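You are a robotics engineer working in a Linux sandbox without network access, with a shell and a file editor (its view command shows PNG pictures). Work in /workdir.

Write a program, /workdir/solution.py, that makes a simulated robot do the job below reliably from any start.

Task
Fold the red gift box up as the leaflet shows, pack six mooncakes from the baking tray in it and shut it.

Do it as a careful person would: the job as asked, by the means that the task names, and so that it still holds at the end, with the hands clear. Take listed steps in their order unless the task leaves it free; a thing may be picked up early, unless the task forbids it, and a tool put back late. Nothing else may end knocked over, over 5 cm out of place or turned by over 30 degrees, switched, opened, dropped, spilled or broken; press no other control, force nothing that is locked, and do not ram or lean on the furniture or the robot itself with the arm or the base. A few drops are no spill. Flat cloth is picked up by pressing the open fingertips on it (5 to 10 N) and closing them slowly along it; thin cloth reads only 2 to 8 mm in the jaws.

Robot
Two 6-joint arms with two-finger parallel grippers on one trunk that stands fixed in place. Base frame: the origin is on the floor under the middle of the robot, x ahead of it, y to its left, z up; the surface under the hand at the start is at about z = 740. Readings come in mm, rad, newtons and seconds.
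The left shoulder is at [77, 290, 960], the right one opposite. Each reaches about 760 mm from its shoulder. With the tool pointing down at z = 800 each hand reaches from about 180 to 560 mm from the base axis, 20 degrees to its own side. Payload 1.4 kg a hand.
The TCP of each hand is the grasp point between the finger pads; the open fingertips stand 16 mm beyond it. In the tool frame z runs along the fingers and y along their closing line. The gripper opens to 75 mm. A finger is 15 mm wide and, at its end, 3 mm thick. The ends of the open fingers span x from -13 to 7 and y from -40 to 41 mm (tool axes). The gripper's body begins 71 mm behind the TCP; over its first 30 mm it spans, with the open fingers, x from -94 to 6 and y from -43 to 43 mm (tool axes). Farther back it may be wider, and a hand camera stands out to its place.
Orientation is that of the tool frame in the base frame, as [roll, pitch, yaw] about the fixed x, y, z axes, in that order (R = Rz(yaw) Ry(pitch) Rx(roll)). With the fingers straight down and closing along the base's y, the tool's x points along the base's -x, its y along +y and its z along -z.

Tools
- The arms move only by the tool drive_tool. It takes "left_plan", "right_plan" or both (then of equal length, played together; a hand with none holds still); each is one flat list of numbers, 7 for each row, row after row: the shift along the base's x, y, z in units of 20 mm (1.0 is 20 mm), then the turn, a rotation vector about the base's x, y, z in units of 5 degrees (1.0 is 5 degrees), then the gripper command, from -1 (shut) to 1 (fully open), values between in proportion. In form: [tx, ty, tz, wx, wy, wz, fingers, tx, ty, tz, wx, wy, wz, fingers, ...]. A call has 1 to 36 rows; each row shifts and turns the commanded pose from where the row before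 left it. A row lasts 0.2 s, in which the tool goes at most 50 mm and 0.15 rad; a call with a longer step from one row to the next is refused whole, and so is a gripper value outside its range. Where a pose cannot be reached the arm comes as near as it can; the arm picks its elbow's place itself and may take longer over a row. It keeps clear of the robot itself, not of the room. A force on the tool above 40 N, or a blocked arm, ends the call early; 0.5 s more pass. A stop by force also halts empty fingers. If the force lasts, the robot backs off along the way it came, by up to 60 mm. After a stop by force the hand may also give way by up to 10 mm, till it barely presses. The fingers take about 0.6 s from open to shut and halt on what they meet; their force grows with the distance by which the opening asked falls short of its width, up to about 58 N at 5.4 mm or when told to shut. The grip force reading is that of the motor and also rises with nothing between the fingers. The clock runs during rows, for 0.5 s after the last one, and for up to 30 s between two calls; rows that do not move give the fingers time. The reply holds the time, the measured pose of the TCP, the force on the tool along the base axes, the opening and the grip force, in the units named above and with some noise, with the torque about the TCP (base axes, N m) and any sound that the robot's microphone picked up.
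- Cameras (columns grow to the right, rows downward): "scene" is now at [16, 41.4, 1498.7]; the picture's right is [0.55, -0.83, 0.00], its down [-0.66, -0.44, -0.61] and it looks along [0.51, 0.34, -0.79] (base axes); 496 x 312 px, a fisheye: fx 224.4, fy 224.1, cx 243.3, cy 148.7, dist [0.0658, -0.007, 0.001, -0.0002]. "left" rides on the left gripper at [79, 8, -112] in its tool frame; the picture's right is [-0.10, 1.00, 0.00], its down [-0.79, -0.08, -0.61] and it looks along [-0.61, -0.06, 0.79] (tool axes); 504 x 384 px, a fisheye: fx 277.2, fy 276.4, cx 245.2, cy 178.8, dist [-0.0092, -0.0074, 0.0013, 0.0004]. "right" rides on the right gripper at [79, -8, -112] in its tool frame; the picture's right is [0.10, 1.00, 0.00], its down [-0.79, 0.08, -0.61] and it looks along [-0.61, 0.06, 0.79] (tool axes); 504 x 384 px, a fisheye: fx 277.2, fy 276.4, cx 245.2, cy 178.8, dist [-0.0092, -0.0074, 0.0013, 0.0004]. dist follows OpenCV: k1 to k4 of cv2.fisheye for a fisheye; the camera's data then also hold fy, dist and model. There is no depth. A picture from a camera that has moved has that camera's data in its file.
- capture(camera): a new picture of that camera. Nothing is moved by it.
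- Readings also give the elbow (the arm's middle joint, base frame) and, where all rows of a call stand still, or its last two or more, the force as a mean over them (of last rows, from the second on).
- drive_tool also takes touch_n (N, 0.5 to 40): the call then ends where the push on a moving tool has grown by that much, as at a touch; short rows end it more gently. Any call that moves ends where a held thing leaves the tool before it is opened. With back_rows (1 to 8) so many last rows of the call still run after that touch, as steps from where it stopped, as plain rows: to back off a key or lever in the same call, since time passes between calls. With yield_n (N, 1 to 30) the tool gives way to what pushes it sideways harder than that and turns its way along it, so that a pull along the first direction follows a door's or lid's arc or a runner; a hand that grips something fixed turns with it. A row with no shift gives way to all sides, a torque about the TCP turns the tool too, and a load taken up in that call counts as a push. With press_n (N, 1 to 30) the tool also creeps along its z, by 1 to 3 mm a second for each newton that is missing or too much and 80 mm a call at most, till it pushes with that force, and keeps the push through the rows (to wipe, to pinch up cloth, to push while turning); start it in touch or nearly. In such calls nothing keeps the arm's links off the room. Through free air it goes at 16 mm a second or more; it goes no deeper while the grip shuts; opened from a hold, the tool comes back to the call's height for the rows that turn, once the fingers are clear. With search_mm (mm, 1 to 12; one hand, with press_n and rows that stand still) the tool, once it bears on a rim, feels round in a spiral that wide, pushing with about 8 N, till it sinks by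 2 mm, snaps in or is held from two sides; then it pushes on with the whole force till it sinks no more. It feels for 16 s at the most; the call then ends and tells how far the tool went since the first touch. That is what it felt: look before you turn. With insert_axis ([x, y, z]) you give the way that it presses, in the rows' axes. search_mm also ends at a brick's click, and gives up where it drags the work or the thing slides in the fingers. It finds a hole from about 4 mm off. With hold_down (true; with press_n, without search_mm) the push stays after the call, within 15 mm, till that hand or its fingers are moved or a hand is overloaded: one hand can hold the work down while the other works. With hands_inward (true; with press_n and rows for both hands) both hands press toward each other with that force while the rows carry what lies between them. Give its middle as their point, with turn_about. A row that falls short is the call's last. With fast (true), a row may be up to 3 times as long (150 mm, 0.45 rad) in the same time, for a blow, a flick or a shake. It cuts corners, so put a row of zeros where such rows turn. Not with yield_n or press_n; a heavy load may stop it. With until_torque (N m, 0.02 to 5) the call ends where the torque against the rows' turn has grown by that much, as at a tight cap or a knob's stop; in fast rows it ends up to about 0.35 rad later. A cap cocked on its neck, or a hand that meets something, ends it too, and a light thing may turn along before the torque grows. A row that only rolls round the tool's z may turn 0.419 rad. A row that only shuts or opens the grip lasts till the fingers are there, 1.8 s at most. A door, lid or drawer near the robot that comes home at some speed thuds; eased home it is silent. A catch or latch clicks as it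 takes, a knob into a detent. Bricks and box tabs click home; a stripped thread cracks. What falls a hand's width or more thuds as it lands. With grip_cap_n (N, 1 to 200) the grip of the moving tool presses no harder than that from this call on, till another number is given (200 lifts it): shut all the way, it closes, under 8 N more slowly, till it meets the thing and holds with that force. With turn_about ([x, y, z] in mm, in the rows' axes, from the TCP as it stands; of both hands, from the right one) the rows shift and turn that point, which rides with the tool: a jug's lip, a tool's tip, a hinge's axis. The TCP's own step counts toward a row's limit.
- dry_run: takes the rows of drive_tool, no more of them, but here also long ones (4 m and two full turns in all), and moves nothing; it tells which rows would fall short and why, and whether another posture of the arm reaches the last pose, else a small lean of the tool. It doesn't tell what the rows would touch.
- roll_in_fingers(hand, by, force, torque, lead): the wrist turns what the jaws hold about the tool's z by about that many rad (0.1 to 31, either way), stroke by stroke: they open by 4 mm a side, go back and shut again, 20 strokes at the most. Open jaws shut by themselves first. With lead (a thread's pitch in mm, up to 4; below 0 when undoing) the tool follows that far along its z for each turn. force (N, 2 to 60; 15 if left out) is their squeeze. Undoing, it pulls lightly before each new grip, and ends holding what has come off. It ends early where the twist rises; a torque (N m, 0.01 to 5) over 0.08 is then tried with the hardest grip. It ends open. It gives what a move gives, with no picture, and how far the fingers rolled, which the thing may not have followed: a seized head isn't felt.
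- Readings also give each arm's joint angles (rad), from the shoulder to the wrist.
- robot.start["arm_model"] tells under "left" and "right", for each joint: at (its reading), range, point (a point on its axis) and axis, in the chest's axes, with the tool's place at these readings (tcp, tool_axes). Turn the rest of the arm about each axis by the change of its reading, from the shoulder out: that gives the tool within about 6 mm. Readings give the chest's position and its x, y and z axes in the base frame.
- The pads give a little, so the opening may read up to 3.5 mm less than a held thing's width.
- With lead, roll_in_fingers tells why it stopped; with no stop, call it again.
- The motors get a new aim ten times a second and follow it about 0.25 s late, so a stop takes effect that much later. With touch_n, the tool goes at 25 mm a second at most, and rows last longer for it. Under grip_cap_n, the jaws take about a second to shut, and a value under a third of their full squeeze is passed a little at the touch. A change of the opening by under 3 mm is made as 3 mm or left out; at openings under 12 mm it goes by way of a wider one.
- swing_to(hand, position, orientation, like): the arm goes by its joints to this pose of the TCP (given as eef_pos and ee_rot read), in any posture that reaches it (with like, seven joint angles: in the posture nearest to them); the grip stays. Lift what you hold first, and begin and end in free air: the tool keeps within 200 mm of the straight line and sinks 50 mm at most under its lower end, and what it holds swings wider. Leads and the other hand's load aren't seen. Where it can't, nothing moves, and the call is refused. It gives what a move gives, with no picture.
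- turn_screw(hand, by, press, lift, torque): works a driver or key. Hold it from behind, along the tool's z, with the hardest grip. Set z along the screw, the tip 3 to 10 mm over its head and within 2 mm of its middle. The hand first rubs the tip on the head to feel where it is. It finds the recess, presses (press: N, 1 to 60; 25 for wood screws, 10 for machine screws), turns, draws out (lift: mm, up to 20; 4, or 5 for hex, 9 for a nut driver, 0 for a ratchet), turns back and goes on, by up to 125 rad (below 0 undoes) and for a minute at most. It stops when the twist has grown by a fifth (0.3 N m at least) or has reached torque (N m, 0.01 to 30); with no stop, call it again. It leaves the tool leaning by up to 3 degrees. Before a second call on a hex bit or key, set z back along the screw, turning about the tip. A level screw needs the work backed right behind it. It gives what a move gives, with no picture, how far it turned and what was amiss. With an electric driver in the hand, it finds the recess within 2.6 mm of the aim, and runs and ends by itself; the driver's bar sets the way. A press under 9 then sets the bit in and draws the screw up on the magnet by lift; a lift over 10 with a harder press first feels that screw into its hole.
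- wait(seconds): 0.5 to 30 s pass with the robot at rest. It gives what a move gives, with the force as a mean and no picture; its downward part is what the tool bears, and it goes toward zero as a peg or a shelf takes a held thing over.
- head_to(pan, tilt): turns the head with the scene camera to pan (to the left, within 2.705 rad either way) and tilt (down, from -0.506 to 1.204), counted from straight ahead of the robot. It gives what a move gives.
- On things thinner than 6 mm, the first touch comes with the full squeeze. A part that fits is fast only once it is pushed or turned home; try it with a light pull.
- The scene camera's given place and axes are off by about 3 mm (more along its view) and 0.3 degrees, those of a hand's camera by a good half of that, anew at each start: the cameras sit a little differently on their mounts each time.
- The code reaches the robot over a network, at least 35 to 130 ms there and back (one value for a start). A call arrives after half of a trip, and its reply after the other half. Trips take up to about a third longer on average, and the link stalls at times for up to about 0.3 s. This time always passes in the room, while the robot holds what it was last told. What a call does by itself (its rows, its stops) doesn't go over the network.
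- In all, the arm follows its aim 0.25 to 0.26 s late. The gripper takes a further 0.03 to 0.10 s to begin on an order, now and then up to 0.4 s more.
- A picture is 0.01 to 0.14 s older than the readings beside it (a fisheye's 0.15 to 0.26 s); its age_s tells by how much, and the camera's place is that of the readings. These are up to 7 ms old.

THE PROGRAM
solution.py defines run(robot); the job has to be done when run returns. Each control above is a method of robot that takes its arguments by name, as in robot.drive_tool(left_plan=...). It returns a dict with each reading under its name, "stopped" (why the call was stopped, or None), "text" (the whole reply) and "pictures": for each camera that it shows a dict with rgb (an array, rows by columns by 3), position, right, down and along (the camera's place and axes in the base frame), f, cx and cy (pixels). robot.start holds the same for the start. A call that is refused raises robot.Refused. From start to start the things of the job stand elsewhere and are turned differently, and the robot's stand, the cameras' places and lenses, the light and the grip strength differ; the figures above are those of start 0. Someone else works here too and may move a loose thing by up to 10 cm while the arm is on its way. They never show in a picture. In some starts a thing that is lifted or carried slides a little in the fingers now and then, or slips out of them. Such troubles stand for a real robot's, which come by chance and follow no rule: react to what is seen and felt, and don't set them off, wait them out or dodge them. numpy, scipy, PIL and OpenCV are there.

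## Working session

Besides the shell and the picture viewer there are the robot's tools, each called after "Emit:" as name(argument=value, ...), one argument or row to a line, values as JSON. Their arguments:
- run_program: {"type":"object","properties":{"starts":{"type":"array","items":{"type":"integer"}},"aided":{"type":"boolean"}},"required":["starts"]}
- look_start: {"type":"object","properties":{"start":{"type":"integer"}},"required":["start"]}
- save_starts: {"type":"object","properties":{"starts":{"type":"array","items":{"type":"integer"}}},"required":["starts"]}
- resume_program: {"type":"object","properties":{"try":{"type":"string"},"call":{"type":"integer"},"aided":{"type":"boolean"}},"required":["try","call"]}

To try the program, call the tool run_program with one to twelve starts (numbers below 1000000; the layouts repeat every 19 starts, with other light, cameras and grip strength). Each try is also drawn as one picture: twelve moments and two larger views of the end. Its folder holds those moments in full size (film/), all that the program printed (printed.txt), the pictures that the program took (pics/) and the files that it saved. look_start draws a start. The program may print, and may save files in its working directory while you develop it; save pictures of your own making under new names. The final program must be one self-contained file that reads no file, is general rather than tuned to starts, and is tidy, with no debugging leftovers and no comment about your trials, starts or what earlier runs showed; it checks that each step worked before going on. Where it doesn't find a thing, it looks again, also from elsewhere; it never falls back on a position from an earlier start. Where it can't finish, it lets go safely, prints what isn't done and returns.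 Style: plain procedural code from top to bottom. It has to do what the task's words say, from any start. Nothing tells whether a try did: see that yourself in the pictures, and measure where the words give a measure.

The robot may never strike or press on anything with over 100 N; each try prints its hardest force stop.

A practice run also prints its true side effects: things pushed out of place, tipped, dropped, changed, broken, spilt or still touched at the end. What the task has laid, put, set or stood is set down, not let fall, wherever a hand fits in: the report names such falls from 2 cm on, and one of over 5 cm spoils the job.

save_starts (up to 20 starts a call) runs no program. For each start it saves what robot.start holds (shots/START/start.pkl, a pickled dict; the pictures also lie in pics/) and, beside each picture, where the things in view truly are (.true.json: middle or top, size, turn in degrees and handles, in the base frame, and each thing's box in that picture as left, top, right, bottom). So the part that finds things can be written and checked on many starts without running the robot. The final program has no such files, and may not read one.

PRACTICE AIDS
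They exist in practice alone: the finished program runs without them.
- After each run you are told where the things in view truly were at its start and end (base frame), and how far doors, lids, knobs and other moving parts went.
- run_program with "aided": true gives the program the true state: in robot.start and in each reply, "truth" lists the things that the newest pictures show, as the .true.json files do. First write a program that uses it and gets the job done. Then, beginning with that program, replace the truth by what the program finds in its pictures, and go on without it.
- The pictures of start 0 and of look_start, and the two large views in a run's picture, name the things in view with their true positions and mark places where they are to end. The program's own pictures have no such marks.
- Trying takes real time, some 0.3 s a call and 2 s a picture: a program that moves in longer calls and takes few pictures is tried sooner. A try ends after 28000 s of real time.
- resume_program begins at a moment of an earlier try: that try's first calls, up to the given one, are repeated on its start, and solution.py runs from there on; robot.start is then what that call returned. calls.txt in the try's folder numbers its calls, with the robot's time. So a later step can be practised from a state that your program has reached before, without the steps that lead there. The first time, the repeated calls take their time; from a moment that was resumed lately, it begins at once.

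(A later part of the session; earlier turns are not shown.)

```bash
cd /workdir/src; cat p5_plan.py
```

```text
# ---------------------------------------------------------------- planning

def hand_spheres():
    """The shut gripper as spheres in the tool frame: centre, radius, and the finger (1, -1, 0) each belongs to."""
    spheres = []
    for z, count in ((15, 2), (9, 2), (2, 3), (-5, 3), (-13, 3), (-23, 4), (-35, 4), (-50, 4)):
        r = np.interp(z, (-50, -13, 15), (11, 3.5, 1))
        for x in np.linspace(np.interp(z, (-50, -13, 15), (-62, -28, -6)) + r, 6 - r, count):
            spheres += [(x, s * r, z, r, s) for s in (1, -1)]
    spheres += [(x, y, -78, 17, 0) for x in (-79, -56, -32, -9) for y in (-28, 0, 28)]
    spheres += [(x, y, z, 5, 0) for x in (-90, 2) for y in (-39, 39) for z in (-67, -90)]
    spheres += [(-44, 0, -125, 38, 0), (81, 0, -117, 28, 0), (45, 0, -122, 14, 0), (15, 0, -127, 12, 0)]
    spheres = np.array(spheres, float)
    return spheres[:, :3], spheres[:, 3], spheres[:, 4]


HAND_CENTRES, HAND_RADII, FINGER = hand_spheres()
RADII = np.r_[HAND_RADII, 38, 37, 35, 42, [47.0] * 12]
FINGER_ENDS = 34
ROOM_WANTED, ROOM_NEEDED = 14.0, 2.0


def block(place, size, cylinder=False):
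    """An obstacle: the inverse of its middle's pose, half its size, and whether it is round."""
    return inverse(place), np.array(size) / 2, cylinder


def cake_block(foot, width):
    return block(pose(place=foot + CAKE_HEIGHT / 2 * Z), (width, width, CAKE_HEIGHT), True)


BODY = [block(pose(place=(29, 0, 850)), (300, 900, 24)), block(pose(place=(0, 0, 1000)), (200, 160, 1400))]
PANEL_BLOCKS = [(pose(place=(*(p.outline.min(0) + p.outline.max(0)) / 2, CARD / 2)), (*np.ptp(p.outline, axis=0), CARD))
                for p in PANELS.values()]


def box_blocks(angles):
    """The panels and the packed cakes as obstacles, with these changes to the box as it is believed."""
    key = (*np.round(shape_with(angles), 1), *S.packed)
    if key not in S.blocks:
        places = placed_panels(key[BOX], key[BENDS])
        S.blocks[key] = [block(place @ middle, size) for place, (middle, size) in zip(places, PANEL_BLOCKS)]
        S.blocks[key] += [cake_block(carry(places[0], (*spot, CARD)), CAKE_WIDTH - 4) for spot in S.packed]
    return S.blocks[key]


def arm_spheres(hand, tools, gaps):
    """For each tool pose, the centres of the spheres that make up gripper and arm; the upper arm's come last."""
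    arm = S.arm[hand]
    q = np.radians(joints_for(arm, tools))[:, :, None]
    local = HAND_CENTRES + np.multiply.outer(np.broadcast_to(gaps, len(tools)), FINGER / 2)[..., None] * Y
    gripper = local @ tools[:, :3, :3].transpose(0, 2, 1) + tools[:, None, :3, 3]
    out = np.cos(q[:, 0]) * X - arm.side * np.sin(q[:, 0]) * Y
    pitch = q[:, 1:4].sum(1)
    wrist = tools[:, :3, 3] - HAND * tools[:, :3, 2] - HAND_SIDE * tools[:, :3, 0]
    cuff = wrist - WRIST * (np.sin(pitch) * out + np.cos(pitch) * Z)
    shoulder = arm.base + SHOULDER * out
    elbow = shoulder + UPPER_ARM * (np.sin(q[:, 1]) * out + np.cos(q[:, 1]) * Z)
    crank = elbow + CRANK * (np.sin(q[:, 1] + q[:, 2]) * Z - np.cos(q[:, 1] + q[:, 2]) * out)
    outward = np.sin(pitch) * Z - np.cos(pitch) * out
    motor = [wrist + 69 * outward, 0.3 * wrist + 0.7 * cuff + 37 * outward]
    links = [motor, np.linspace(wrist, cuff, 3)[:2], np.linspace(cuff, crank, 6), np.linspace(elbow, shoulder, 6)]
    return np.concatenate([gripper, np.concatenate(links).transpose(1, 0, 2)], 1)


def distances(centres, blocks, radii=RADII):
    """From each sphere, by default those of an arm, to each obstacle."""
    places, halves, cylinders = (np.array(a) for a in zip(*blocks))
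    local = (centres @ places[:, :3, :3].reshape(-1, 3).T).reshape(*centres.shape[:-1], len(blocks), 3) + places[:, :3, 3]
    local[..., cylinders, :2] = np.linalg.norm(local[..., cylinders, :2], axis=-1, keepdims=True) * (1, 0)
    return np.linalg.norm(np.maximum(np.abs(local) - halves, 0), axis=-1) - radii[:, None]


def apart(first, second, radii=(RADII, RADII)):
    """The least distance between two sets of spheres, for each pose."""
    square = (first ** 2).sum(-1)[..., None] + (second ** 2).sum(-1)[..., None, :] - 2 * first @ np.swapaxes(second, -1, -2)
    return (np.sqrt(np.maximum(square, 0)) - radii[0][:, None] - radii[1]).min((-2, -1))


def room_from_robot(centres):
    """How far an arm stays from the robot's body, and its gripper from its own upper arm."""
    count = len(HAND_RADII)
    return np.minimum(distances(centres, BODY)[:, :-3].min((1, 2)), apart(centres[:, :count], centres[:, -6:], (HAND_RADII, RADII[-6:])))


def room_from_things(centres, angles, touched):
    """How far an arm stays from the table and all on it.  The fingers' ends are free to touch the named things."""
    names = ["table", *PANELS, *["packed cake"] * len(S.packed), *S.things]
    blocks = [block(pose(place=(0, 0, TABLE - 500)), (4000, 4000, 1000)), *box_blocks(angles), *S.things.values()]
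    gaps = distances(centres, blocks)
    near = [name in touched for name in names]
    gaps[..., :FINGER_ENDS, near] = np.inf
    gaps[..., :np.count_nonzero(FINGER), near] += 8
    return gaps.min((1, 2))


def rim_points(panels):
    return on_panels(panels[EDGE_PANEL], np.c_[EDGE_PLACE, np.zeros(len(EDGE_PLACE))])


def cramped(changes):
    """A penalty for the box, with these changes, touching the things round it or leaving the table."""
    shape = shape_with(changes)
    places = placed_panels(shape[BOX], shape[BENDS])
    if any(cv2.pointPolygonTest(S.table, tuple(corner[:2]), False) < 0 for corner in carry(places[0], CUBE * (60, 75, 0))):
        return np.inf
    points = rim_points(places)
    things = [thing for name, thing in S.things.items() if name not in S.cakes or not in_box(S.cakes[name])]
    return np.maximum(1 - distances(points, BODY + things, np.zeros(1)).min(1) / 10, 0).sum()


def in_box(foot):
    return np.all(np.abs(carry(inverse(box_pose()), foot)[:2]) < (70, 95))


def note_table():
    """All that is known of the table is that it reaches wherever things lie at the start."""
    points = [rim_points(placed_panels(S.mean[BOX], S.mean[BENDS]))]
    points += [carry(inverse(place), 0.9 * half * CUBE) for place, half, _ in S.things.values()]
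    S.table = cv2.convexHull(np.vstack(points)[:, :2].astype(np.float32))


def arm_now(hand):
    """An arm's spheres where it is, and where it is told to be."""
    return [arm_spheres(hand, tool[None], S.now[hand + "_finger_gap"]) for tool in (tool_pose(hand), S.aim[hand])]


def review(hand, path, touched):
    """Rate a path: its penalty for tight spots, and the arm's spheres along it, as they are and as they are aimed."""
    arm = S.arm[hand]
    q = joints_for(arm, np.array([p.tool for p in path]))
    spare = slack(arm, q).min()
    if spare < 5 or np.abs(np.diff(q, axis=0)).max() > 60:
        return None
    room, real = np.inf, []
    for last, point in zip(path[:1] + path, path):
        step = difference(point.tool, last.tool)
        shares = np.linspace(1, 0, int(np.linalg.norm(step * (1, 1, 1, 2, 2, 2)) / 16) + 1, endpoint=False)
        real.append(arm_spheres(hand, np.array([nudged(last.tool, t * step) for t in shares]), point.width))
        room = min(room, room_from_things(real[-1][:None if point.angles == last.angles else 1], point.angles, touched).min())
        if room < ROOM_NEEDED:
            return None
    real = np.concatenate(real)
    aims = np.array([aim_for(hand, joints, 0, p.push) for joints, p in zip(q, path)])
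    aimed = arm_spheres(hand, aims, [p.width for p in path])
    spare = min(spare, slack(arm, joints_for(arm, aims)).min() + 3.5)
    room = min(room, room_from_robot(real).min() - 5, room_from_robot(aimed).min() - 8)
    if spare < 5 or room < ROOM_NEEDED:
        return None
    return SimpleNamespace(penalty=1.5 * max(ROOM_WANTED - room, 0) + max(14 - spare, 0), spheres=(real, aimed), path=path)


def crowding(first, second):
    """The penalty for two arms coming close, each given as it is and as it is aimed."""
    room = min(apart(a, b).min() for a, b in zip(first, second))
    return np.inf if room < 8 else max(25 - room, 0)


def other(hand):
    return HANDS[1 - HANDS.index(hand)]


def choose(choices, touched, holds=None):
    """The best of the choices (cost, function that gives a path), for either hand.  With holds, choices of the same
    kind for the other hand, also the best hold that leaves room for it.  Returns cost, hand, stroke and hold.
    After setbacks, other choices than the best get their chance."""
    S.blocks, best, held = {}, (np.inf, None, None, None), {}
    holds = holds and sorted(holds, key=lambda choice: choice[0])
    resting = {hand: [arm_spheres(hand, RESTS[hand][None], 75)] * 2 for hand in HANDS}
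    chance = np.random.default_rng(S.setbacks)
    choices = [(cost + chance.uniform(0, 8 * max(S.setbacks - 1, 0)), stroke) for cost, stroke in choices]
    for cost, stroke in sorted(choices, key=lambda choice: choice[0]):
        if cost >= best[0] - 4:
            break
        path = stroke()
        for hand in HANDS:
            work = review(hand, path, touched)
            if work and not holds:
                best = min(best, (cost + work.penalty + crowding(work.spheres, resting[other(hand)]), hand, stroke, None), key=lambda b: b[0])
            for i, (hold_cost, hold) in enumerate(holds if work and holds else ()):
                total = cost + work.penalty + hold_cost
                if total >= best[0] - 2:
                    break
                if (hand, i) not in held:
                    held[hand, i] = review(other(hand), hold(), HELD)
                if held[hand, i] and total + held[hand, i].penalty < best[0]:
                    pressing = [spheres[-1:] for spheres in held[hand, i].spheres]
                    total += held[hand, i].penalty + crowding(work.spheres, pressing)
                    if total < best[0] and all(room_from_things(pressing[0], p.angles, HELD) > 4 for p in path):
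                        best = (total, hand, stroke, hold)
    return best


LEANS = [(0, 0)] + [(lean, way) for lean in (10, 20, 30, 40, 50) for way in np.arange(0, 360, 600 / lean)]
ROTATIONS = np.array([turn(turn(Z, way)[0], lean) @ turn(Z, spin) @ DOWN for lean, way in LEANS for spin in range(0, 360, 20)])
TURNS = np.degrees(np.arccos(np.clip((np.einsum("aij,bij->ab", ROTATIONS, ROTATIONS) - 1) / 2, -1, 1)))
JOINT_WEIGHTS = np.array([1, 1, 1, 0.5, 0.5, 0.4])


def fitting(hand, point, touched):
    """Of a waypoint's many orientations, those that a hand can take: their index, own cost, cost of tightness,
    the gripper's middle and the weighted joint angles."""
    q = joints_for(S.arm[hand], point.tool)
    spare, own = slack(S.arm[hand], q), point.cost + (1 + point.tool[:, 2, 2]) * 25
    index = np.flatnonzero((spare > 7) & (own < 45))
    centres = arm_spheres(hand, point.tool[index], point.width)
    room = np.minimum(room_from_things(centres, point.angles, touched), room_from_robot(centres) - 12)
    tight = np.maximum(ROOM_WANTED - room, 0) ** 2 / 2 + np.maximum(16 - spare[index], 0) ** 2 / 3
    facts = index, own[index], tight, centres[:, :len(HAND_RADII)].mean(1), q[index] * JOINT_WEIGHTS
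    return [fact[room > ROOM_NEEDED + 1] for fact in facts]


def steered(stroke, touched):
    """Choices for a stroke that may take another orientation at each waypoint: for either hand the cheapest sequence
    of orientations, found by dynamic programming, and such as keep the hand more to its own side."""
    points, choices = stroke(repeat(ROTATIONS)), []
    for hand in HANDS:
        side, stages = S.arm[hand].side * Y, [fitting(hand, point, touched) for point in points]
        for aside in (0 * X, side, side + X, side - X) if all(len(stage[0]) for stage in stages) else ():
            total, trail, last, joints = np.zeros(len(stages[0][0])), [], stages[0][0], stages[0][4]
            for index, own, tight, middle, q in stages:
                ways = total[:, None] + np.where(TURNS[np.ix_(last, index)] < 27, (cdist(joints, q) / 5) ** 2, np.inf)
                total, last, joints = ways.min(0) + own + tight - 0.5 * middle @ aside, index, q
                trail.append(ways.argmin(0))
            pick, rots, cost = total.argmin(), [], 0
            for (index, own, *_), back in zip(stages[::-1], trail[::-1]):
                rots, cost, pick = [ROTATIONS[index[pick]]] + rots, cost + own[pick] / len(stages), back[pick]
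            if np.isfinite(total.min()):
                choices.append((cost, partial(stroke, rots)))
    return choices


def route(hand, tool, gap):
    """Waypoints through free air from where the hand is to a pose: straight by the joints, or by a detour."""
    arm, neighbour = S.arm[hand], arm_now(other(hand))
    start, end = joints_for(arm, tool_pose(hand)), joints_for(arm, tool)

    def room(q):
        centres = arm_spheres(hand, np.array([chain(arm, joints)[0] for joints in q]), max(gap, S.gap[hand]))
        return np.min([room_from_things(centres, {}, ()), room_from_robot(centres), *(apart(centres, n) - 5 for n in neighbour)])
    needed = min(25, room([start, end]) - 3)
    chance = np.random.default_rng(0)
    for spread in np.linspace(0, 40, 300):
        vias = np.linspace(start, end, 4) + spread * np.outer((0, 1, 1, 0), chance.normal(size=6) - 0.6 * np.eye(6)[1])
        q = np.vstack([np.linspace(a, b, int(np.abs((b - a) * JOINT_WEIGHTS).max() / 3) + 2)[1:] for a, b in zip(vias, vias[1:])])
        if slack(arm, q).min() > min(3, slack(arm, start) - 1) and room(q) > needed:
            return [step_to(chain(arm, joints)[0], gap, speed=220) for joints in q[::-1][::3][::-1]]
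    raise Interrupted(f"the {hand} hand finds no free way")


def travel(hand, tool, gap):
    if not go(hand, *route(hand, tool, gap), step_to(tool, gap), grip_cap_n=200):
        raise Interrupted(f"the {hand} hand was stopped on its way")


def press_to(hand, point, fix):
    """Go to a waypoint whose force is only a guess.  The force and the aim are corrected, in fix, until the fingertip
    neither lags nor strays.  Tells whether it has come near."""
    way = unit(point.push)
    for _ in range(3):
        if not push_on(hand, step_to(shifted(point.tool, fix.offset), point.gap, fix.gain * point.push, point.speed, point.angles)):
            return False
        pushing, idle = (carry(aim_for(hand, read_joints(hand), 0, share * fix.gain * point.push), TIP * Z) for share in (1, 0))
        error = tip_error(hand, point)
        ahead, astray = error @ way, error - (error @ way) * way
        fix.gain = np.clip(fix.gain * np.clip(1 - 0.8 * ahead / max((pushing - idle) @ way, 6), 0.7, 1.35), 0.4, 1.8)
        fix.offset = np.clip(fix.offset - (fix.offset @ way) * way - 0.6 * astray, -9, 9)
        if ahead > -4.5 and np.linalg.norm(astray) < 7:
            break
    return ahead > -20


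def follow(hand, path):
    """Run along a path and do what its waypoints ask for on arrival.  Where that tells more of the box's place, the
    rest of the path goes with it.  Tells whether all of it was done."""
    fix, batch, origin = SimpleNamespace(gain=0.85, offset=np.zeros(3)), [], inverse(box_pose())
    for point, after in zip(path, path[1:] + [None]):
        point = SimpleNamespace(**{**vars(point), "tool": box_pose() @ origin @ point.tool})
        batch.append(point)
        if S.stepwise and not (point.then or point.guessed) and len(path) > 5: point.then = lambda hand: True  #D
        if point.then or point.guessed or not after or after.guessed:
            arrived = press_to(hand, point, fix) if point.guessed else push_on(hand, point) if len(batch) == 1 else go(hand, *batch)
            if not arrived or (point.then and point.then(hand) is False):
                return False
            batch = []
    return True
```

```bash
cd /workdir/src; cat p6_strokes.py
```

```text
# ---------------------------------------------------------------- strokes

RESTS = {"left": pose(turn(Z, 25) @ DOWN, (280, 410, 1000)), "right": pose(turn(Z, -5) @ DOWN, (300, -320, 1000))}
SIDES = {"left": 1, "right": -1}
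HELD = ("table", *PANELS)
STIFFNESS = 1.1      # N mm that it takes to fold 1 mm of crease
CREASE_LENGTHS = {"side": 147, "ear": 46, "front": 203, "top": 198, "inner": 198, "back": 203, "lid": 194, "flap": 184, "wing": 131}


def moment(crease):
    return STIFFNESS * CREASE_LENGTHS[crease.split()[-1]]


def pointing(along, closing):
    """The tool's orientation with its fingers along one direction, closing as nearly as can be along another."""
    z = unit(along)
    x = unit(np.cross(closing, z))
    return np.column_stack([x, np.cross(z, x), z])


def on_box(rot, point, place, gap, push=(0, 0, 0), **more):
    """A waypoint given in the box frame: this point of the tool is to be at that place.  rot may be an array of them."""
    box, tool = box_pose(), np.tile(np.eye(4), (*rot.shape[:-2], 1, 1))
    tool[..., :3, :3], tool[..., :3, 3] = rot, place - rot @ point
    return step_to(box @ tool, gap, np.array(push, float) @ box[:3, :3].T, **more)


def backed_off(point, by, speed=140):
    """A waypoint in free air, shifted from another."""
    return step_to(shifted(point.tool, by), point.gap, speed=speed, angles=point.angles)


def lowest_corner(rot, y):
    """The point of a fingertip's edge, this far from the tool's middle, that is nearest to the table."""
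    return np.array([-6 * np.clip(8 * rot[2, 0], -1, 1), y, TIP])


def panel_at(panel, angles):
    return panel_poses({**bends(), **angles})[panel]


def lever(crease, angles, place):
    """How a place of the box moves as a crease bends, in mm for each rad."""
    frame = panel_at(crease, angles)
    return np.cross(frame[:3, :3] @ PANELS[crease].axis, place - carry(frame, PANELS[crease].pivot))


def hold_path(spot, rot, force, brace, flattened):
    """Press a panel onto the table with the shut fingers, which may flatten some creases."""
    def at(z, push=(0, 0, 0), **more):
        return on_box(rot, lowest_corner(rot, 0), np.r_[spot, z], 0, push, angles=flattened, **more)
    return [at(100), at(12, speed=60 if flattened else 100), at(CARD, speed=30), at(CARD, -force * Z, speed=60), at(CARD, np.r_[brace, -force], speed=60)]


FLOOR_SPOTS = [(u, v) for u in (-42, 0, 42) for v in (-66, 0, 66)]


def holds(force, best, brace=(0, 0), spots=FLOOR_SPOTS, **flattened):
    """Ways to hold the box down, near the best spot if there is room."""
    leans = [(0, 0)] + [(lean, way) for lean in (14, 28, 40) for way in range(0, 360, 45)]
    return [(np.hypot(u - best[0], v - best[1]) / 12 + (lean / 12) ** 2,
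             partial(hold_path, (u, v), turn(turn(Z, way)[0], lean) @ turn(Z, spin) @ DOWN, force, brace, flattened))
            for u, v in spots for lean, way in leans for spin in range(0, 360, 45)]


def in_wall(wall, spot):
    """The middle of an upright wall's thickness at a spot of the blank.  The front wall is double."""
    return carry(panel_at(wall, {wall: 90}), np.r_[spot, CARD / 2 + 3.5 * (wall == "front")])


def wall_grips(walls, pitches):
    """Ways to pinch one of these upright walls from above: cost, wall, spot and the tool's orientation."""
    grips = []
    for wall in walls:
        s = SIDES.get(wall.split()[0], 0)
        spots, across = ([(u, s * 118) for u in (-35, -10, 15, 35)], Y) if s else ([(-94, v) for v in (-60, -20, 20, 60)], X)
        grips += [((pitch / 18) ** 2, wall, spot, turn(across, pitch) @ pointing(-Z, flip * across)) for spot in spots for pitch in pitches for flip in (1, -1)]
    return grips


def standing_walls():
    angles = bends()
    return [name + " side" for name in SIDES if angles[name + " side"] > 60] + ["front"] * int(angles["front"] > 78)


def clamp_path(wall, spot, rot, force):
    """Pinch a standing wall, which sets it upright, and press the box onto the table by it."""
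    place = in_wall(wall, spot)

    def at(gap, back=0, push=(0, 0, 0), **more):
        return on_box(rot, (TIP + back) * Z, place, gap, push, **more)
    return [at(50, 85), at(50, speed=70, then=squeeze), at(0), at(0, 0, -force * Z, speed=60, angles={wall: 90})]


def clamps(force):
    """Ways to hold the box by a wall; best by one that leans outward."""
    return [(cost + np.clip(bends()[wall] - 74, 0, 10), partial(clamp_path, wall, spot, rot, force))
            for cost, wall, spot, rot in wall_grips(standing_walls(), range(-36, 37, 12))]


def lift_path(crease, panel, rim, inward, rot, grip, top):
    """Start a crease: the pad of one finger slides along the table against a panel's cut edge and takes it up by
    friction.  If the panel does not hang on the crease, the whole blank tilts up about it."""
    gap, down, hinge = 34, -6 * Z, PANELS[crease]
    sense = 1 if panel in with_children(crease) else -1
    pad = lowest_corner(rot, -np.sign(rot[:, 1] @ inward) * gap / 2)
    rim = carry(panel_at(panel, {}), np.r_[rim, 0]) * (1, 1, 0)
    pull = 1.8 * moment(crease) / np.linalg.norm(lever(crease, {}, rim))

    def at(place, push=(0, 0, 0), along=0, **more):
        return on_box(turn(hinge.axis, sense * along) @ rot, pad, place, gap, push, **more)

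    def raised(angle, share):
        bend = about(hinge.pivot, hinge.axis, sense * angle)
        changes = tipped(crease, angle) if sense < 0 else {crease: angle}
        push = grip * bend[:3, :3] @ inward + share * pull * bend[:3, 2]
        return at(carry(bend, rim), push, 0.85 * max(angle - 8, 0), speed=40 + 1.5 * angle, angles=changes)
    outside, rest = rim - 6 * inward, 0.5 * (top - 20)
    path = [at(outside + 70 * Z), at(outside + 9 * Z, speed=100), at(outside - Z, speed=25),
            at(outside, down, speed=40, then=partial(rests_on, level=0)),
            at(rim, down + 3 * inward, speed=25), at(rim, down + (grip + 1) * inward, speed=40)]
    path += [raised(angle, min(angle / 10, 1)) for angle in (0, 3, 8, 16, 24, 32, top)]
    path[-1].then = partial(keep_still, seconds=1)
    path += [raised(angle, 0) for angle in np.linspace(top, rest, 4)[1:]]
    loose = backed_off(path[-1], -14 * box_pose()[:3, :3] @ inward, 40)
    return path + [loose, backed_off(loose, 60 * Z)]


def lifts(crease, rims, grip, top):
    """Ways to start a crease, at any of these places: cost, panel, place on its rim, and the direction onto it."""
    return [(cost + (pitch / 14) ** 2,
             partial(lift_path, crease, panel, rim, inward, turn(np.cross(inward, Z), 11) @ turn(inward, pitch) @ pointing(-Z, flip * inward), grip, top))
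            for cost, panel, rim, inward in rims for pitch in range(-40, 41, 10) for flip in (1, -1)]


def tipped(crease, angle, raised=0):
    """What changes when the box tips up about a crease whose panel stays on the table."""
    hinge = PANELS[crease]
    middle = carry(box_pose() @ about(hinge.pivot, hinge.axis, -angle), np.zeros(3)) + raised * Z
    return {crease: angle, **dict(zip(("roll", "pitch", "x", "y", "z"), (*(-angle * hinge.axis[:2]), *middle)))}


def tilt_path(crease, wall, spot, rot, top):
    """Start a crease with the table's help: pinch a side wall hard and tip the box up about the crease."""
    hinge, place = PANELS[crease], in_wall(wall, spot)

    def at(angle, gap, back=0, **more):
        bend, raised = about(hinge.pivot, hinge.axis, -angle), min(angle / 4, 5)
        changes = {**tipped(crease, angle, raised), wall: 90}
        return on_box(bend[:3, :3] @ rot, (TIP + back) * Z, carry(bend, place) + raised * Z, gap, angles=changes, **more)
    path = [at(0, 44, 90), at(0, 44, speed=70, then=squeeze)]
    path += [at(angle, 0, speed=70) for angle in np.linspace(0, top, 6)[1:]]
    path[-1].then = partial(keep_still, seconds=3)
    path += [at(angle, 0, speed=70) for angle in np.linspace(top, 0, 5)[1:]]
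    path += [at(0, 44), at(0, 44, 75)]
    path[-1].angles = {crease: 0.55 * (top - 20)}
    return path


def contact(crease, panel, angles, rim, inward, rot, overlap, finger=0):
    """Where a fingertip must be to bear on a panel's outer face, reaching over a place of its rim, and the force that
    folds the crease from there.  A finger that stands steeper than the panel bears on the rim with its flank."""
    def part(vectors, direction, least):
        return np.maximum(vectors @ direction, least)[..., None]
    frame = panel_at(panel, angles)
    edge, normal, across, along = carry(frame, np.r_[rim, 0]), frame[:3, 2], frame[:3, :3] @ inward, rot[..., 2]
    steep = part(along, -normal, 0)
    way = np.where(steep, along, across)
    tip = edge + way * np.minimum(overlap / np.hypot(steep, part(way, across, 0.4)), (edge[2] - 1.5) / part(way, -Z, 0.01))
    press = unit(normal * part(along, across, 0.05) + across * steep)
    used = FINGER * finger >= abs(finger) if finger else FINGER != 0
    points = (HAND_CENTRES[used] - TIP * Z) @ np.swapaxes(rot, -1, -2) + (tip - edge)[..., None, :]
    depths = [(points @ d + HAND_RADII[used]) / part(press, d, 0.01) for d in (normal, across)]
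    tip = tip - press * np.minimum(*depths).max(-1, keepdims=True)
    push = unit(press + 0.35 * normal)
    arm = (lever(crease, angles, np.where(steep, edge, tip)) * push).sum(-1, keepdims=True)
    return tip, push * np.minimum(moment(crease) / np.maximum(arm, 1), 9)


def overhang(rot, normal):
    """By how much the shut fingers, 29 mm up, stand out beyond their tips in a direction."""
    reach = (normal @ rot) @ HAND_CENTRES.T + HAND_RADII
    return reach[..., HAND_CENTRES[:, 2] == -13].max(-1) - reach[..., HAND_CENTRES[:, 2] == 15].max(-1)


def sweep_path(crease, rim, inward, pushes, by_tip, fixed, rots):
    """Fold a crease by pushing its panel with the shut fingers, then let it spring back.  Each push is given by how far
    the fingers reach over the rim, the angles that it goes to and springs back to, its number of steps, and the seconds
    that it is held.  Each waypoint has its own orientation.  by_tip asks that the fingers' flanks stay off the rim."""
    rots, start, path = iter(rots), bends()[crease], []

    def at(angle, share=1, away=0, up=0, **more):
        rot, angles = next(rots), {**fixed, crease: angle}
        tip, push = contact(crease, crease, angles, rim, inward, rot, overlap)
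        tip = tip - away * unit(push * (1, 1, 0.2))
        tip[..., 2] = np.maximum(tip[..., 2], 1 + 6 * abs(rot[..., 2, 0])) + up
        normal = panel_at(crease, angles)[:3, 2]
        askew = np.degrees(np.arccos(np.clip(unit(push) @ normal, -1, 1)))
        cost = np.max(share) * (np.maximum(overhang(rot, normal) + 3, 0) / 1.8 if by_tip else askew / 10) ** 2
        return on_box(rot, TIP * Z, tip, 0, share * push, angles=angles, cost=cost, **more)
    for overlap, top, rest, steps, seconds in pushes:
        path += [at(start, 0, 13, up, speed=140) for up in (80, 45, 10) if not path]
        path += [at(start, 0, 13, speed=40, then=got_there), at(start, np.array([0.5, 0.5, 0]), speed=40)]
        path += [at(angle, speed=70, guessed=True) for angle in np.linspace(start, top, steps + 1)[1:]]
        path += [at(top, guessed=True, then=partial(keep_still, seconds=seconds))] if seconds else []
        path += [at(angle, 0, speed=90) for angle in np.linspace(top, rest, steps // 2 + 1)[1:-1]] + [at(rest, 0, 13, speed=90)]
        start = rest
    return path + [at(start, 0, 13, up, speed=140) for up in (35, 70)]


def keep_still(hand, seconds):
    if seconds:
        act("wait", seconds=seconds)
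        log('wait', tstr())  #D


LOCKED = {"front": 90, "top": 84, "inner": 96, "left side": 90, "right side": 90, "left front ear": 90, "right front ear": 90}


def lock_path(v, rot):
    """Raise the front wall and roll its inner wall over the ears with the leading finger.  The other finger comes to
    stand just behind the wall.  Then press the double wall home."""
    finger = np.sign(rot[0, 1])
    front, top, inner = start = [max(bends()[name], 0) for name in ("front", "top", "inner")]

    def at(front, top, inner, share=1, away=0, overlap=19, **more):
        angles, fold = {"front": front, "top": top, "inner": inner}, top + inner
        crease = "front" if front < 90 or fold < start[1] + start[2] + 1 else "top" if top < 90 or inner <= start[2] else "inner"
        tip, push = contact(crease, "inner", angles, (-179, v), X, rot, np.interp(front, (25, 70), (24, overlap)), finger)
        tip = tip - away * unit(push)
        gap = np.interp(fold, (15, 75), (14, 62)) if crease != "inner" else min(tip[0] + 78 + np.interp(fold, (90, 120), (22, 10)), 62)
        push = push * (crease != "inner", 1, 1)
        return on_box(rot, np.array([0, finger * gap / 2, TIP]), tip, gap, share * push, angles=angles, speed=60, **more)

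    def down(overlap, share=1):
        return [at(90, 90, angle, share, overlap=overlap, guessed=True) for angle in (inner + 15, inner + 30)]

    def roll_on(hand):
        """Ears that were pushed inward may lie under the inner wall: ease off so that they spring back, and press anew."""
        for overlap in (15, 11):
            if tip_in_box(hand)[2] > 40:
                follow(hand, [at(90, 50, inner, 0, overlap=overlap), at(90, 70, inner, 0.5, overlap=overlap),
                              at(90, 90, inner, overlap=overlap, guessed=True), *down(overlap, 1.4)])
        return bool(tip_in_box(hand)[2] < 40) and set_opening(hand, 27)
    first = at(*start, 0, 14)
    path = [backed_off(first, -60 * first.tool[:3, 2]), first, at(*start, 0.4)]
    path += [at(angle, top, inner, guessed=True) for angle in np.linspace(front, 90, int(abs(90 - front) / 16) + 2)[1:]]
    path += [at(90, angle, inner, guessed=True) for angle in range(15, 91, 15) if angle > top + 5] + down(19)
    path[-1].then = roll_on
    path += [on_box(rot, TIP * Z, np.array([-66.5, v, z]), 27, -11 * Z, speed=40, angles={**LOCKED, "inner": 60}) for z in (30, 10)]
    path[-1].then = squeeze_home
    return path + press_path(v, rot)[2:]


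def press_path(v, rot):
    """Squeeze the double wall so that its tabs stand over their slots, and press on its top so that they click."""
    def at(z, gap, down=0, **more):
        return on_box(rot, TIP * Z, np.array([-73, v, z]), gap, -down * Z, angles=LOCKED, **more)
    path = [at(100, 40), at(10, 40, speed=60, then=squeeze_home), at(10, 26, speed=40), at(68, 26, then=partial(set_opening, gap=4))]
    return path + [at(54, 4, speed=30), at(54, 4, 20, speed=50, then=partial(keep_still, seconds=0.5)), at(54, 4), at(85, 4)]


def squeeze_home(hand):
    """Squeeze the double wall until its two layers meet; between squeezes the fingers slide deeper."""
    goal, last = S.goal[hand], np.inf
    for more in (3, 6, 9, 9):
        if not squeeze(hand):
            return False
        gap = S.now[hand + "_finger_gap"]
        if gap < 10.5 or 13.5 > gap > last - 0.7:
            box_may_have_moved(5)
            learn(lambda: tip_in_box(hand)[0] + 73, 1.5)
            return set_opening(hand, 22)
        last = gap
        if not (set_opening(hand, gap + 9) and go(hand, step_to(goal.tool, push=goal.push - more * Z))):
            return False
    return False


def set_opening(hand, gap):
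    return send({hand: [(S.aim[hand], gap)] * 3}, grip_cap_n=200)


def squeeze(hand, force=200):
    """Shut the fingers with this force where the hand is."""
    return send({hand: [(S.aim[hand], 0)] * 7}, grip_cap_n=force)


def twist_path(crease, panel, spot, rot, course, hold, opening, slip=0):
    """Pinch a panel at a spot and carry it through a course of a crease's angles, then back to where it will rest.
    rot is the tool's orientation as it would be on the flat blank.  With slip, the pinch is light, and the panel makes
    that share of its turn between the fingers."""
    grasp, rest = pose(rot, np.r_[spot, CARD / 2] - TIP * rot[:, 2]), max(0.55 * (course[-1] - 12), bends()[crease])
    axis = (box_pose() @ panel_at(crease, {}))[:3, :3] @ PANELS[crease].axis

    def at(angle, gap, back=0, **more):
        tool = nudged(box_pose() @ panel_at(panel, {crease: angle}) @ grasp, np.r_[0, 0, 0, -slip * (angle - course[0]) * axis])
        return step_to(shifted(tool, -back * tool[:3, 2]), gap, angles={crease: angle}, **more)
    path = [at(course[0], opening, 70), at(course[0], opening, speed=70, then=partial(squeeze, force=9 if slip else 200))]
    path += [at(angle, 0) for angle in course[1:]]
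    path[-1].then = partial(keep_still, seconds=hold)
    return path + [at(angle, 0) for angle in np.linspace(course[-1], rest, 6)[1:]] + [at(rest, 30), at(rest, 30, 60)]


def at_place(place):
    """The changes that put the box at an x, y and yaw."""
    return dict(zip(("x", "y", "yaw"), place))


def on_the_way(target, share):
    return at_place(box_place() * (1 - share) + share * np.array(target))


def drag_path(rot, way):
    """Slide the flat blank along a way, with both open fingertips pressing on its floor.  They slip as they go."""
    start = box_pose() @ pose(rot, CARD * Z - rot @ lowest_corner(rot, 0))
    friction = 3.5 * unit(way)

    def at(share, up=0, push=(0, 0, 0), **more):
        changes = on_the_way(box_place() + way, share)
        return step_to(shifted(start, (1.4 * share - 0.2) * way + up * Z), 70, push, angles=changes, **more)
    path = [at(0, 95), at(0, 10), at(0, speed=30), at(0, 0, -9 * Z, speed=60)]
    path += [at(share, 0, friction - 9 * Z, speed=60) for share in (0.25, 0.5, 0.75, 1)]
    return path + [at(1, 0, -9 * Z), at(1, speed=60), at(1, 20, speed=60), at(1, 95)]


BLANK_MIDDLE, BLANK_RADIUS = 55 * X, 145


def shoved(rim, inward, angle):
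    """How the flat blank moves as a push on its rim turns it: about a point beyond its middle."""
    return about(BLANK_MIDDLE + BLANK_RADIUS ** 2 / np.cross(rim - BLANK_MIDDLE, inward)[2] * np.cross(Z, inward), Z, angle)


def shoved_place(rim, inward, angle):
    return np.r_[(box_pose() @ shoved(rim, inward, angle))[:2, 3], box_place()[2] + angle]


def shove_path(rim, inward, rot, angle):
    """Turn the flat blank: the shut fingers slide along the table and push its cut edge."""
    def at(share, away=2, up=0, down=0, along=0, **more):
        motion = shoved(rim, inward, share * angle)
        return on_box(motion[:3, :3] @ rot, lowest_corner(rot, 0), carry(motion, rim - away * inward) + up * Z, 0,
                      along * motion[:3, :3] @ inward - down * Z, angles=at_place(shoved_place(rim, inward, share * angle)), **more)
    path = [at(0, 9, 80), at(0, 9, 9, speed=100), at(0, 9, -1, speed=25), at(0, 9, down=5, speed=40)]
    path += [at(share, down=5, along=3, speed=50) for share in np.linspace(0, 1, 5)]
    return path + [at(1, down=5), at(1, 3, speed=60), at(1, 9, 10, speed=60), at(1, 9, 80)]


def shift_path(wall, spot, rot, target):
    """Slide the box to another pose (x, y, yaw), pinching a standing wall at this spot; rot is the tool's in the wall's frame."""
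    grasp = panel_at(wall, {}) @ pose(rot, np.r_[spot, CARD / 2] - TIP * rot[:, 2])

    def at(share, gap, back=0, **more):
        changes = on_the_way(target, share)
        return step_to(box_pose(shape_with(changes)[BOX]) @ grasp @ pose(place=-back * Z), gap, angles=changes, **more)
    path = [at(0, 44, 90), at(0, 44, speed=70, then=partial(squeeze, force=15))]
    return path + [at(share, 0, speed=60) for share in (0.25, 0.5, 0.75, 1)] + [at(1, 44), at(1, 44, 80)]


CAKE_GRIP, CAKE_GIVE = 4.8, 0.58      # N to hold a cake with, and mm that it gives for each N
SLOTS, WAYSIDE = [(-32, 60), (28, 60), (-32, -60), (28, 0), (28, -60), (-32, 0)], (18, 0)


def over_cake(rot, foot, gap, up=0, **more):
    """A waypoint with the fingers round a cake that stands on this point (base frame), or so far above that."""
    tool = np.tile(np.eye(4), (*rot.shape[:-2], 1, 1))
    tool[..., :3, :3], tool[..., :3, 3] = rot, foot + (15 + up) * Z - 10 * rot[..., 2]
    return step_to(tool, gap, **more)


def cake_path(name, slot, first, second):
    """Take a cake with the first orientation and set it into a slot of the box with the second."""
    start, end = S.cakes[name], carry(box_pose(), (*slot, CARD))
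    swing, way, carried = to_rotvec(second @ first.T), np.linalg.norm(end - start), partial(over_cake, gap=None, held=CAKE_WIDTH)
    path = [over_cake(first, start, 72, 75), over_cake(first, start, 66, 32, speed=80, then=settle),
            over_cake(first, start, 66, speed=50, then=take_cake), carried(first, start, up=38, speed=70)]
    for t in np.linspace(0, 1, 7)[1:]:
        foot = start + t * (end - start)
        outside = np.max(np.abs(carry(inverse(box_pose()), foot)[:2]) - (80, 103))
        path.append(carried(from_rotvec(t * swing) @ first, foot, up=38 if outside > 35 + way / 6 else 64, speed=130))
    return path + [carried(second, end, up=60, then=settle), carried(second, end, up=30, speed=60), carried(second, end, up=-1, speed=35, then=release_cake),
                   over_cake(second, end, 55, 30, speed=60, held=0), over_cake(second, end, 55, 80)]


def take_cake(hand):
    """Close on a cake step by step, just so far that it is held without a dent."""
    gap = CAKE_WIDTH - 0.8 - CAKE_GIVE * CAKE_GRIP
    closed = send({hand: [(S.aim[hand], gap + 3.3 * more) for more in (4, 3, 3, 2, 2, 1, 1, 1, 0, 0, 0)]})
    return closed and S.now[hand + "_grip_force"] > 2


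def release_cake(hand):
    log('   release, off by', carry(tool_pose(hand), TIP * Z) - carry(S.goal[hand].tool, TIP * Z))  #D
    send({hand: [(S.aim[hand], 55)] * 5})


PROPPED = 63      # the lid's angle at which the back wall is propped


def handed_over(start):
    """The lid's angle at which one hand takes it from the other."""
    return max(34, start[1] + 8)


def swing_path(v, start, rots):
    """Hook the flap, and pull the back wall upright and the lid over.  The last two waypoints let go."""
    rots, (back, lid, flap) = iter(rots), start

    def at(crease, angles, share=1, away=0, up=0, **more):
        rot, angles = next(rots), dict(zip(("back", "lid", "flap"), angles))
        tip, push = contact(crease, "flap", angles, (311, v), -X, rot, 16)
        cost = (np.maximum(overhang(rot, panel_at("flap", angles)[:3, 2]) + 3, 0) / (1.8 if angles["lid"] > 25 else 7)) ** 2
        return on_box(rot, TIP * Z, tip - away * unit(push * (1, 1, 0.2)) + up * Z, 0, share * push, angles=angles, cost=cost, **more)
    path = [at("back", start, 0, 14, up, speed=speed) for up, speed in ((70, 140), (35, 140), (0, 70))]
    path += [at("back", (back + t * (90 - back), lid + 6 * t, flap + 8 * t), t, speed=70, guessed=t > 0) for t in np.linspace(0, 1, 6)]
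    path += [at("lid", (90, angle, flap + 8), speed=70, guessed=True) for angle in np.linspace(lid + 6, handed_over(start), 3)[1:]]
    return path + [at("lid", (90, handed_over(start) + 4, flap + 8), 0, up=up) for up in (22, 50)]


def tuck_path(v, rot, start):
    """Take the lid over with one finger on the flap and lower it.  With the back wall propped, after the sixth
    waypoint, that finger pushes the flap in behind the front wall while the other keeps the lid down and presses it home."""
    finger, spot, rest = -np.sign(rot[0, 1]), np.array([293, v, 0]), start[2]
    across, rising = -finger * rot[:, 1], panel_at("lid", {"back": 90, "lid": 70})
    gap = (carry(panel_at("flap", {"back": 90, "lid": 70, "flap": 110}), spot) - rising[:3, 3]) @ rising[:3, 2] / -(across @ rising[:3, 2])
    corner = lowest_corner(rot, finger * gap / 2)

    def at(lid, flap, share=1, by=(0, 0, 0), **more):
        angles = {"back": 90, "lid": lid, "flap": flap}
        place = carry(panel_at("flap", angles), spot)
        arms = [lever(name, angles, place) for name in ("lid", "flap")]
        push = np.linalg.solve([*arms, Y], [moment("lid") * (1.3 if lid <= PROPPED else 1.6), moment("flap") * min((flap - rest) / 65, 0.8), 0])
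        return on_box(rot, corner, place + by, gap, share * push, angles=angles, **more)

    def on_top(u, z, lid, down=0, **more):
        angles = {"back": 90, "lid": lid, "flap": 100 if lid < 90 else 92}
        return on_box(rot, corner * (1, -1, 1), np.array([u, v, z]), gap, -down * Z, angles=angles, **more)
    path = [at(handed_over(start), rest + 8, 0, (0, 0, up), speed=speed) for up, speed in ((55, 140), (15, 90))]
    path += [at(lid, rest + 8, speed=60, guessed=True) for lid in np.linspace(handed_over(start) + 4, PROPPED, 4)]
    path += [at(lid, flap, speed=70, guessed=True) for lid, flap in ((64, 108), (68, 118), (73, 118), (78, 116))]
    return path + [on_top(-58, 76, 80, 3, speed=40), on_top(-58, 52, 90, 4, speed=40),
                   on_top(-58, 52, 90, 7, speed=40, then=partial(keep_still, seconds=4)), on_top(-58, 52, 90), on_top(-64, 100, 90, speed=60)]


def pat_path(v, rot):
    """Press the shut lid down near its front edge."""
    def at(z, down=0, **more):
        return on_box(rot, lowest_corner(rot, 0), np.array([-55, v, z]), 0, -down * Z, angles={"back": 90, "lid": 90}, **more)
    return [at(135), at(80), at(52, speed=30), at(52, 8, speed=40, then=partial(keep_still, seconds=3)), at(52), at(115, speed=60)]


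def prop_path(v, rot, rest):
    """Stand the open fingers firmly on the table, so that their straight edges touch the back wall's top from behind."""
    rise = rot[:, 2] * 46 / rot[2, 2]
    place = np.array([78.5 - rise[0], v - rise[1], 30 * abs(rot[2, 1])])

    def at(back, z, push=(0, 0, 0), **more):
        return on_box(rot, np.array([6, 0, TIP]), place + (back, 0, z), 60, push, angles={"back": 90, "lid": PROPPED, "flap": rest + 8}, **more)
    return [at(30, 75), at(12, 25), at(4, 10, speed=60), at(-2, 4, speed=30), at(-2, 0, speed=30), at(-2, 0, -18 * Z, speed=60)]


def props(v, rest):
    """Ways to prop the back wall."""
    return [(abs(aside) / 6 + (lean / 6) ** 2 + (roll / 6) ** 2, partial(prop_path, v + aside, turn(Y, -lean) @ turn(X, roll) @ DOWN, rest))
            for aside in (0, -15, 15) for lean in (2, 8, 14) for roll in (0, -10, 10, -20, 20)]
```

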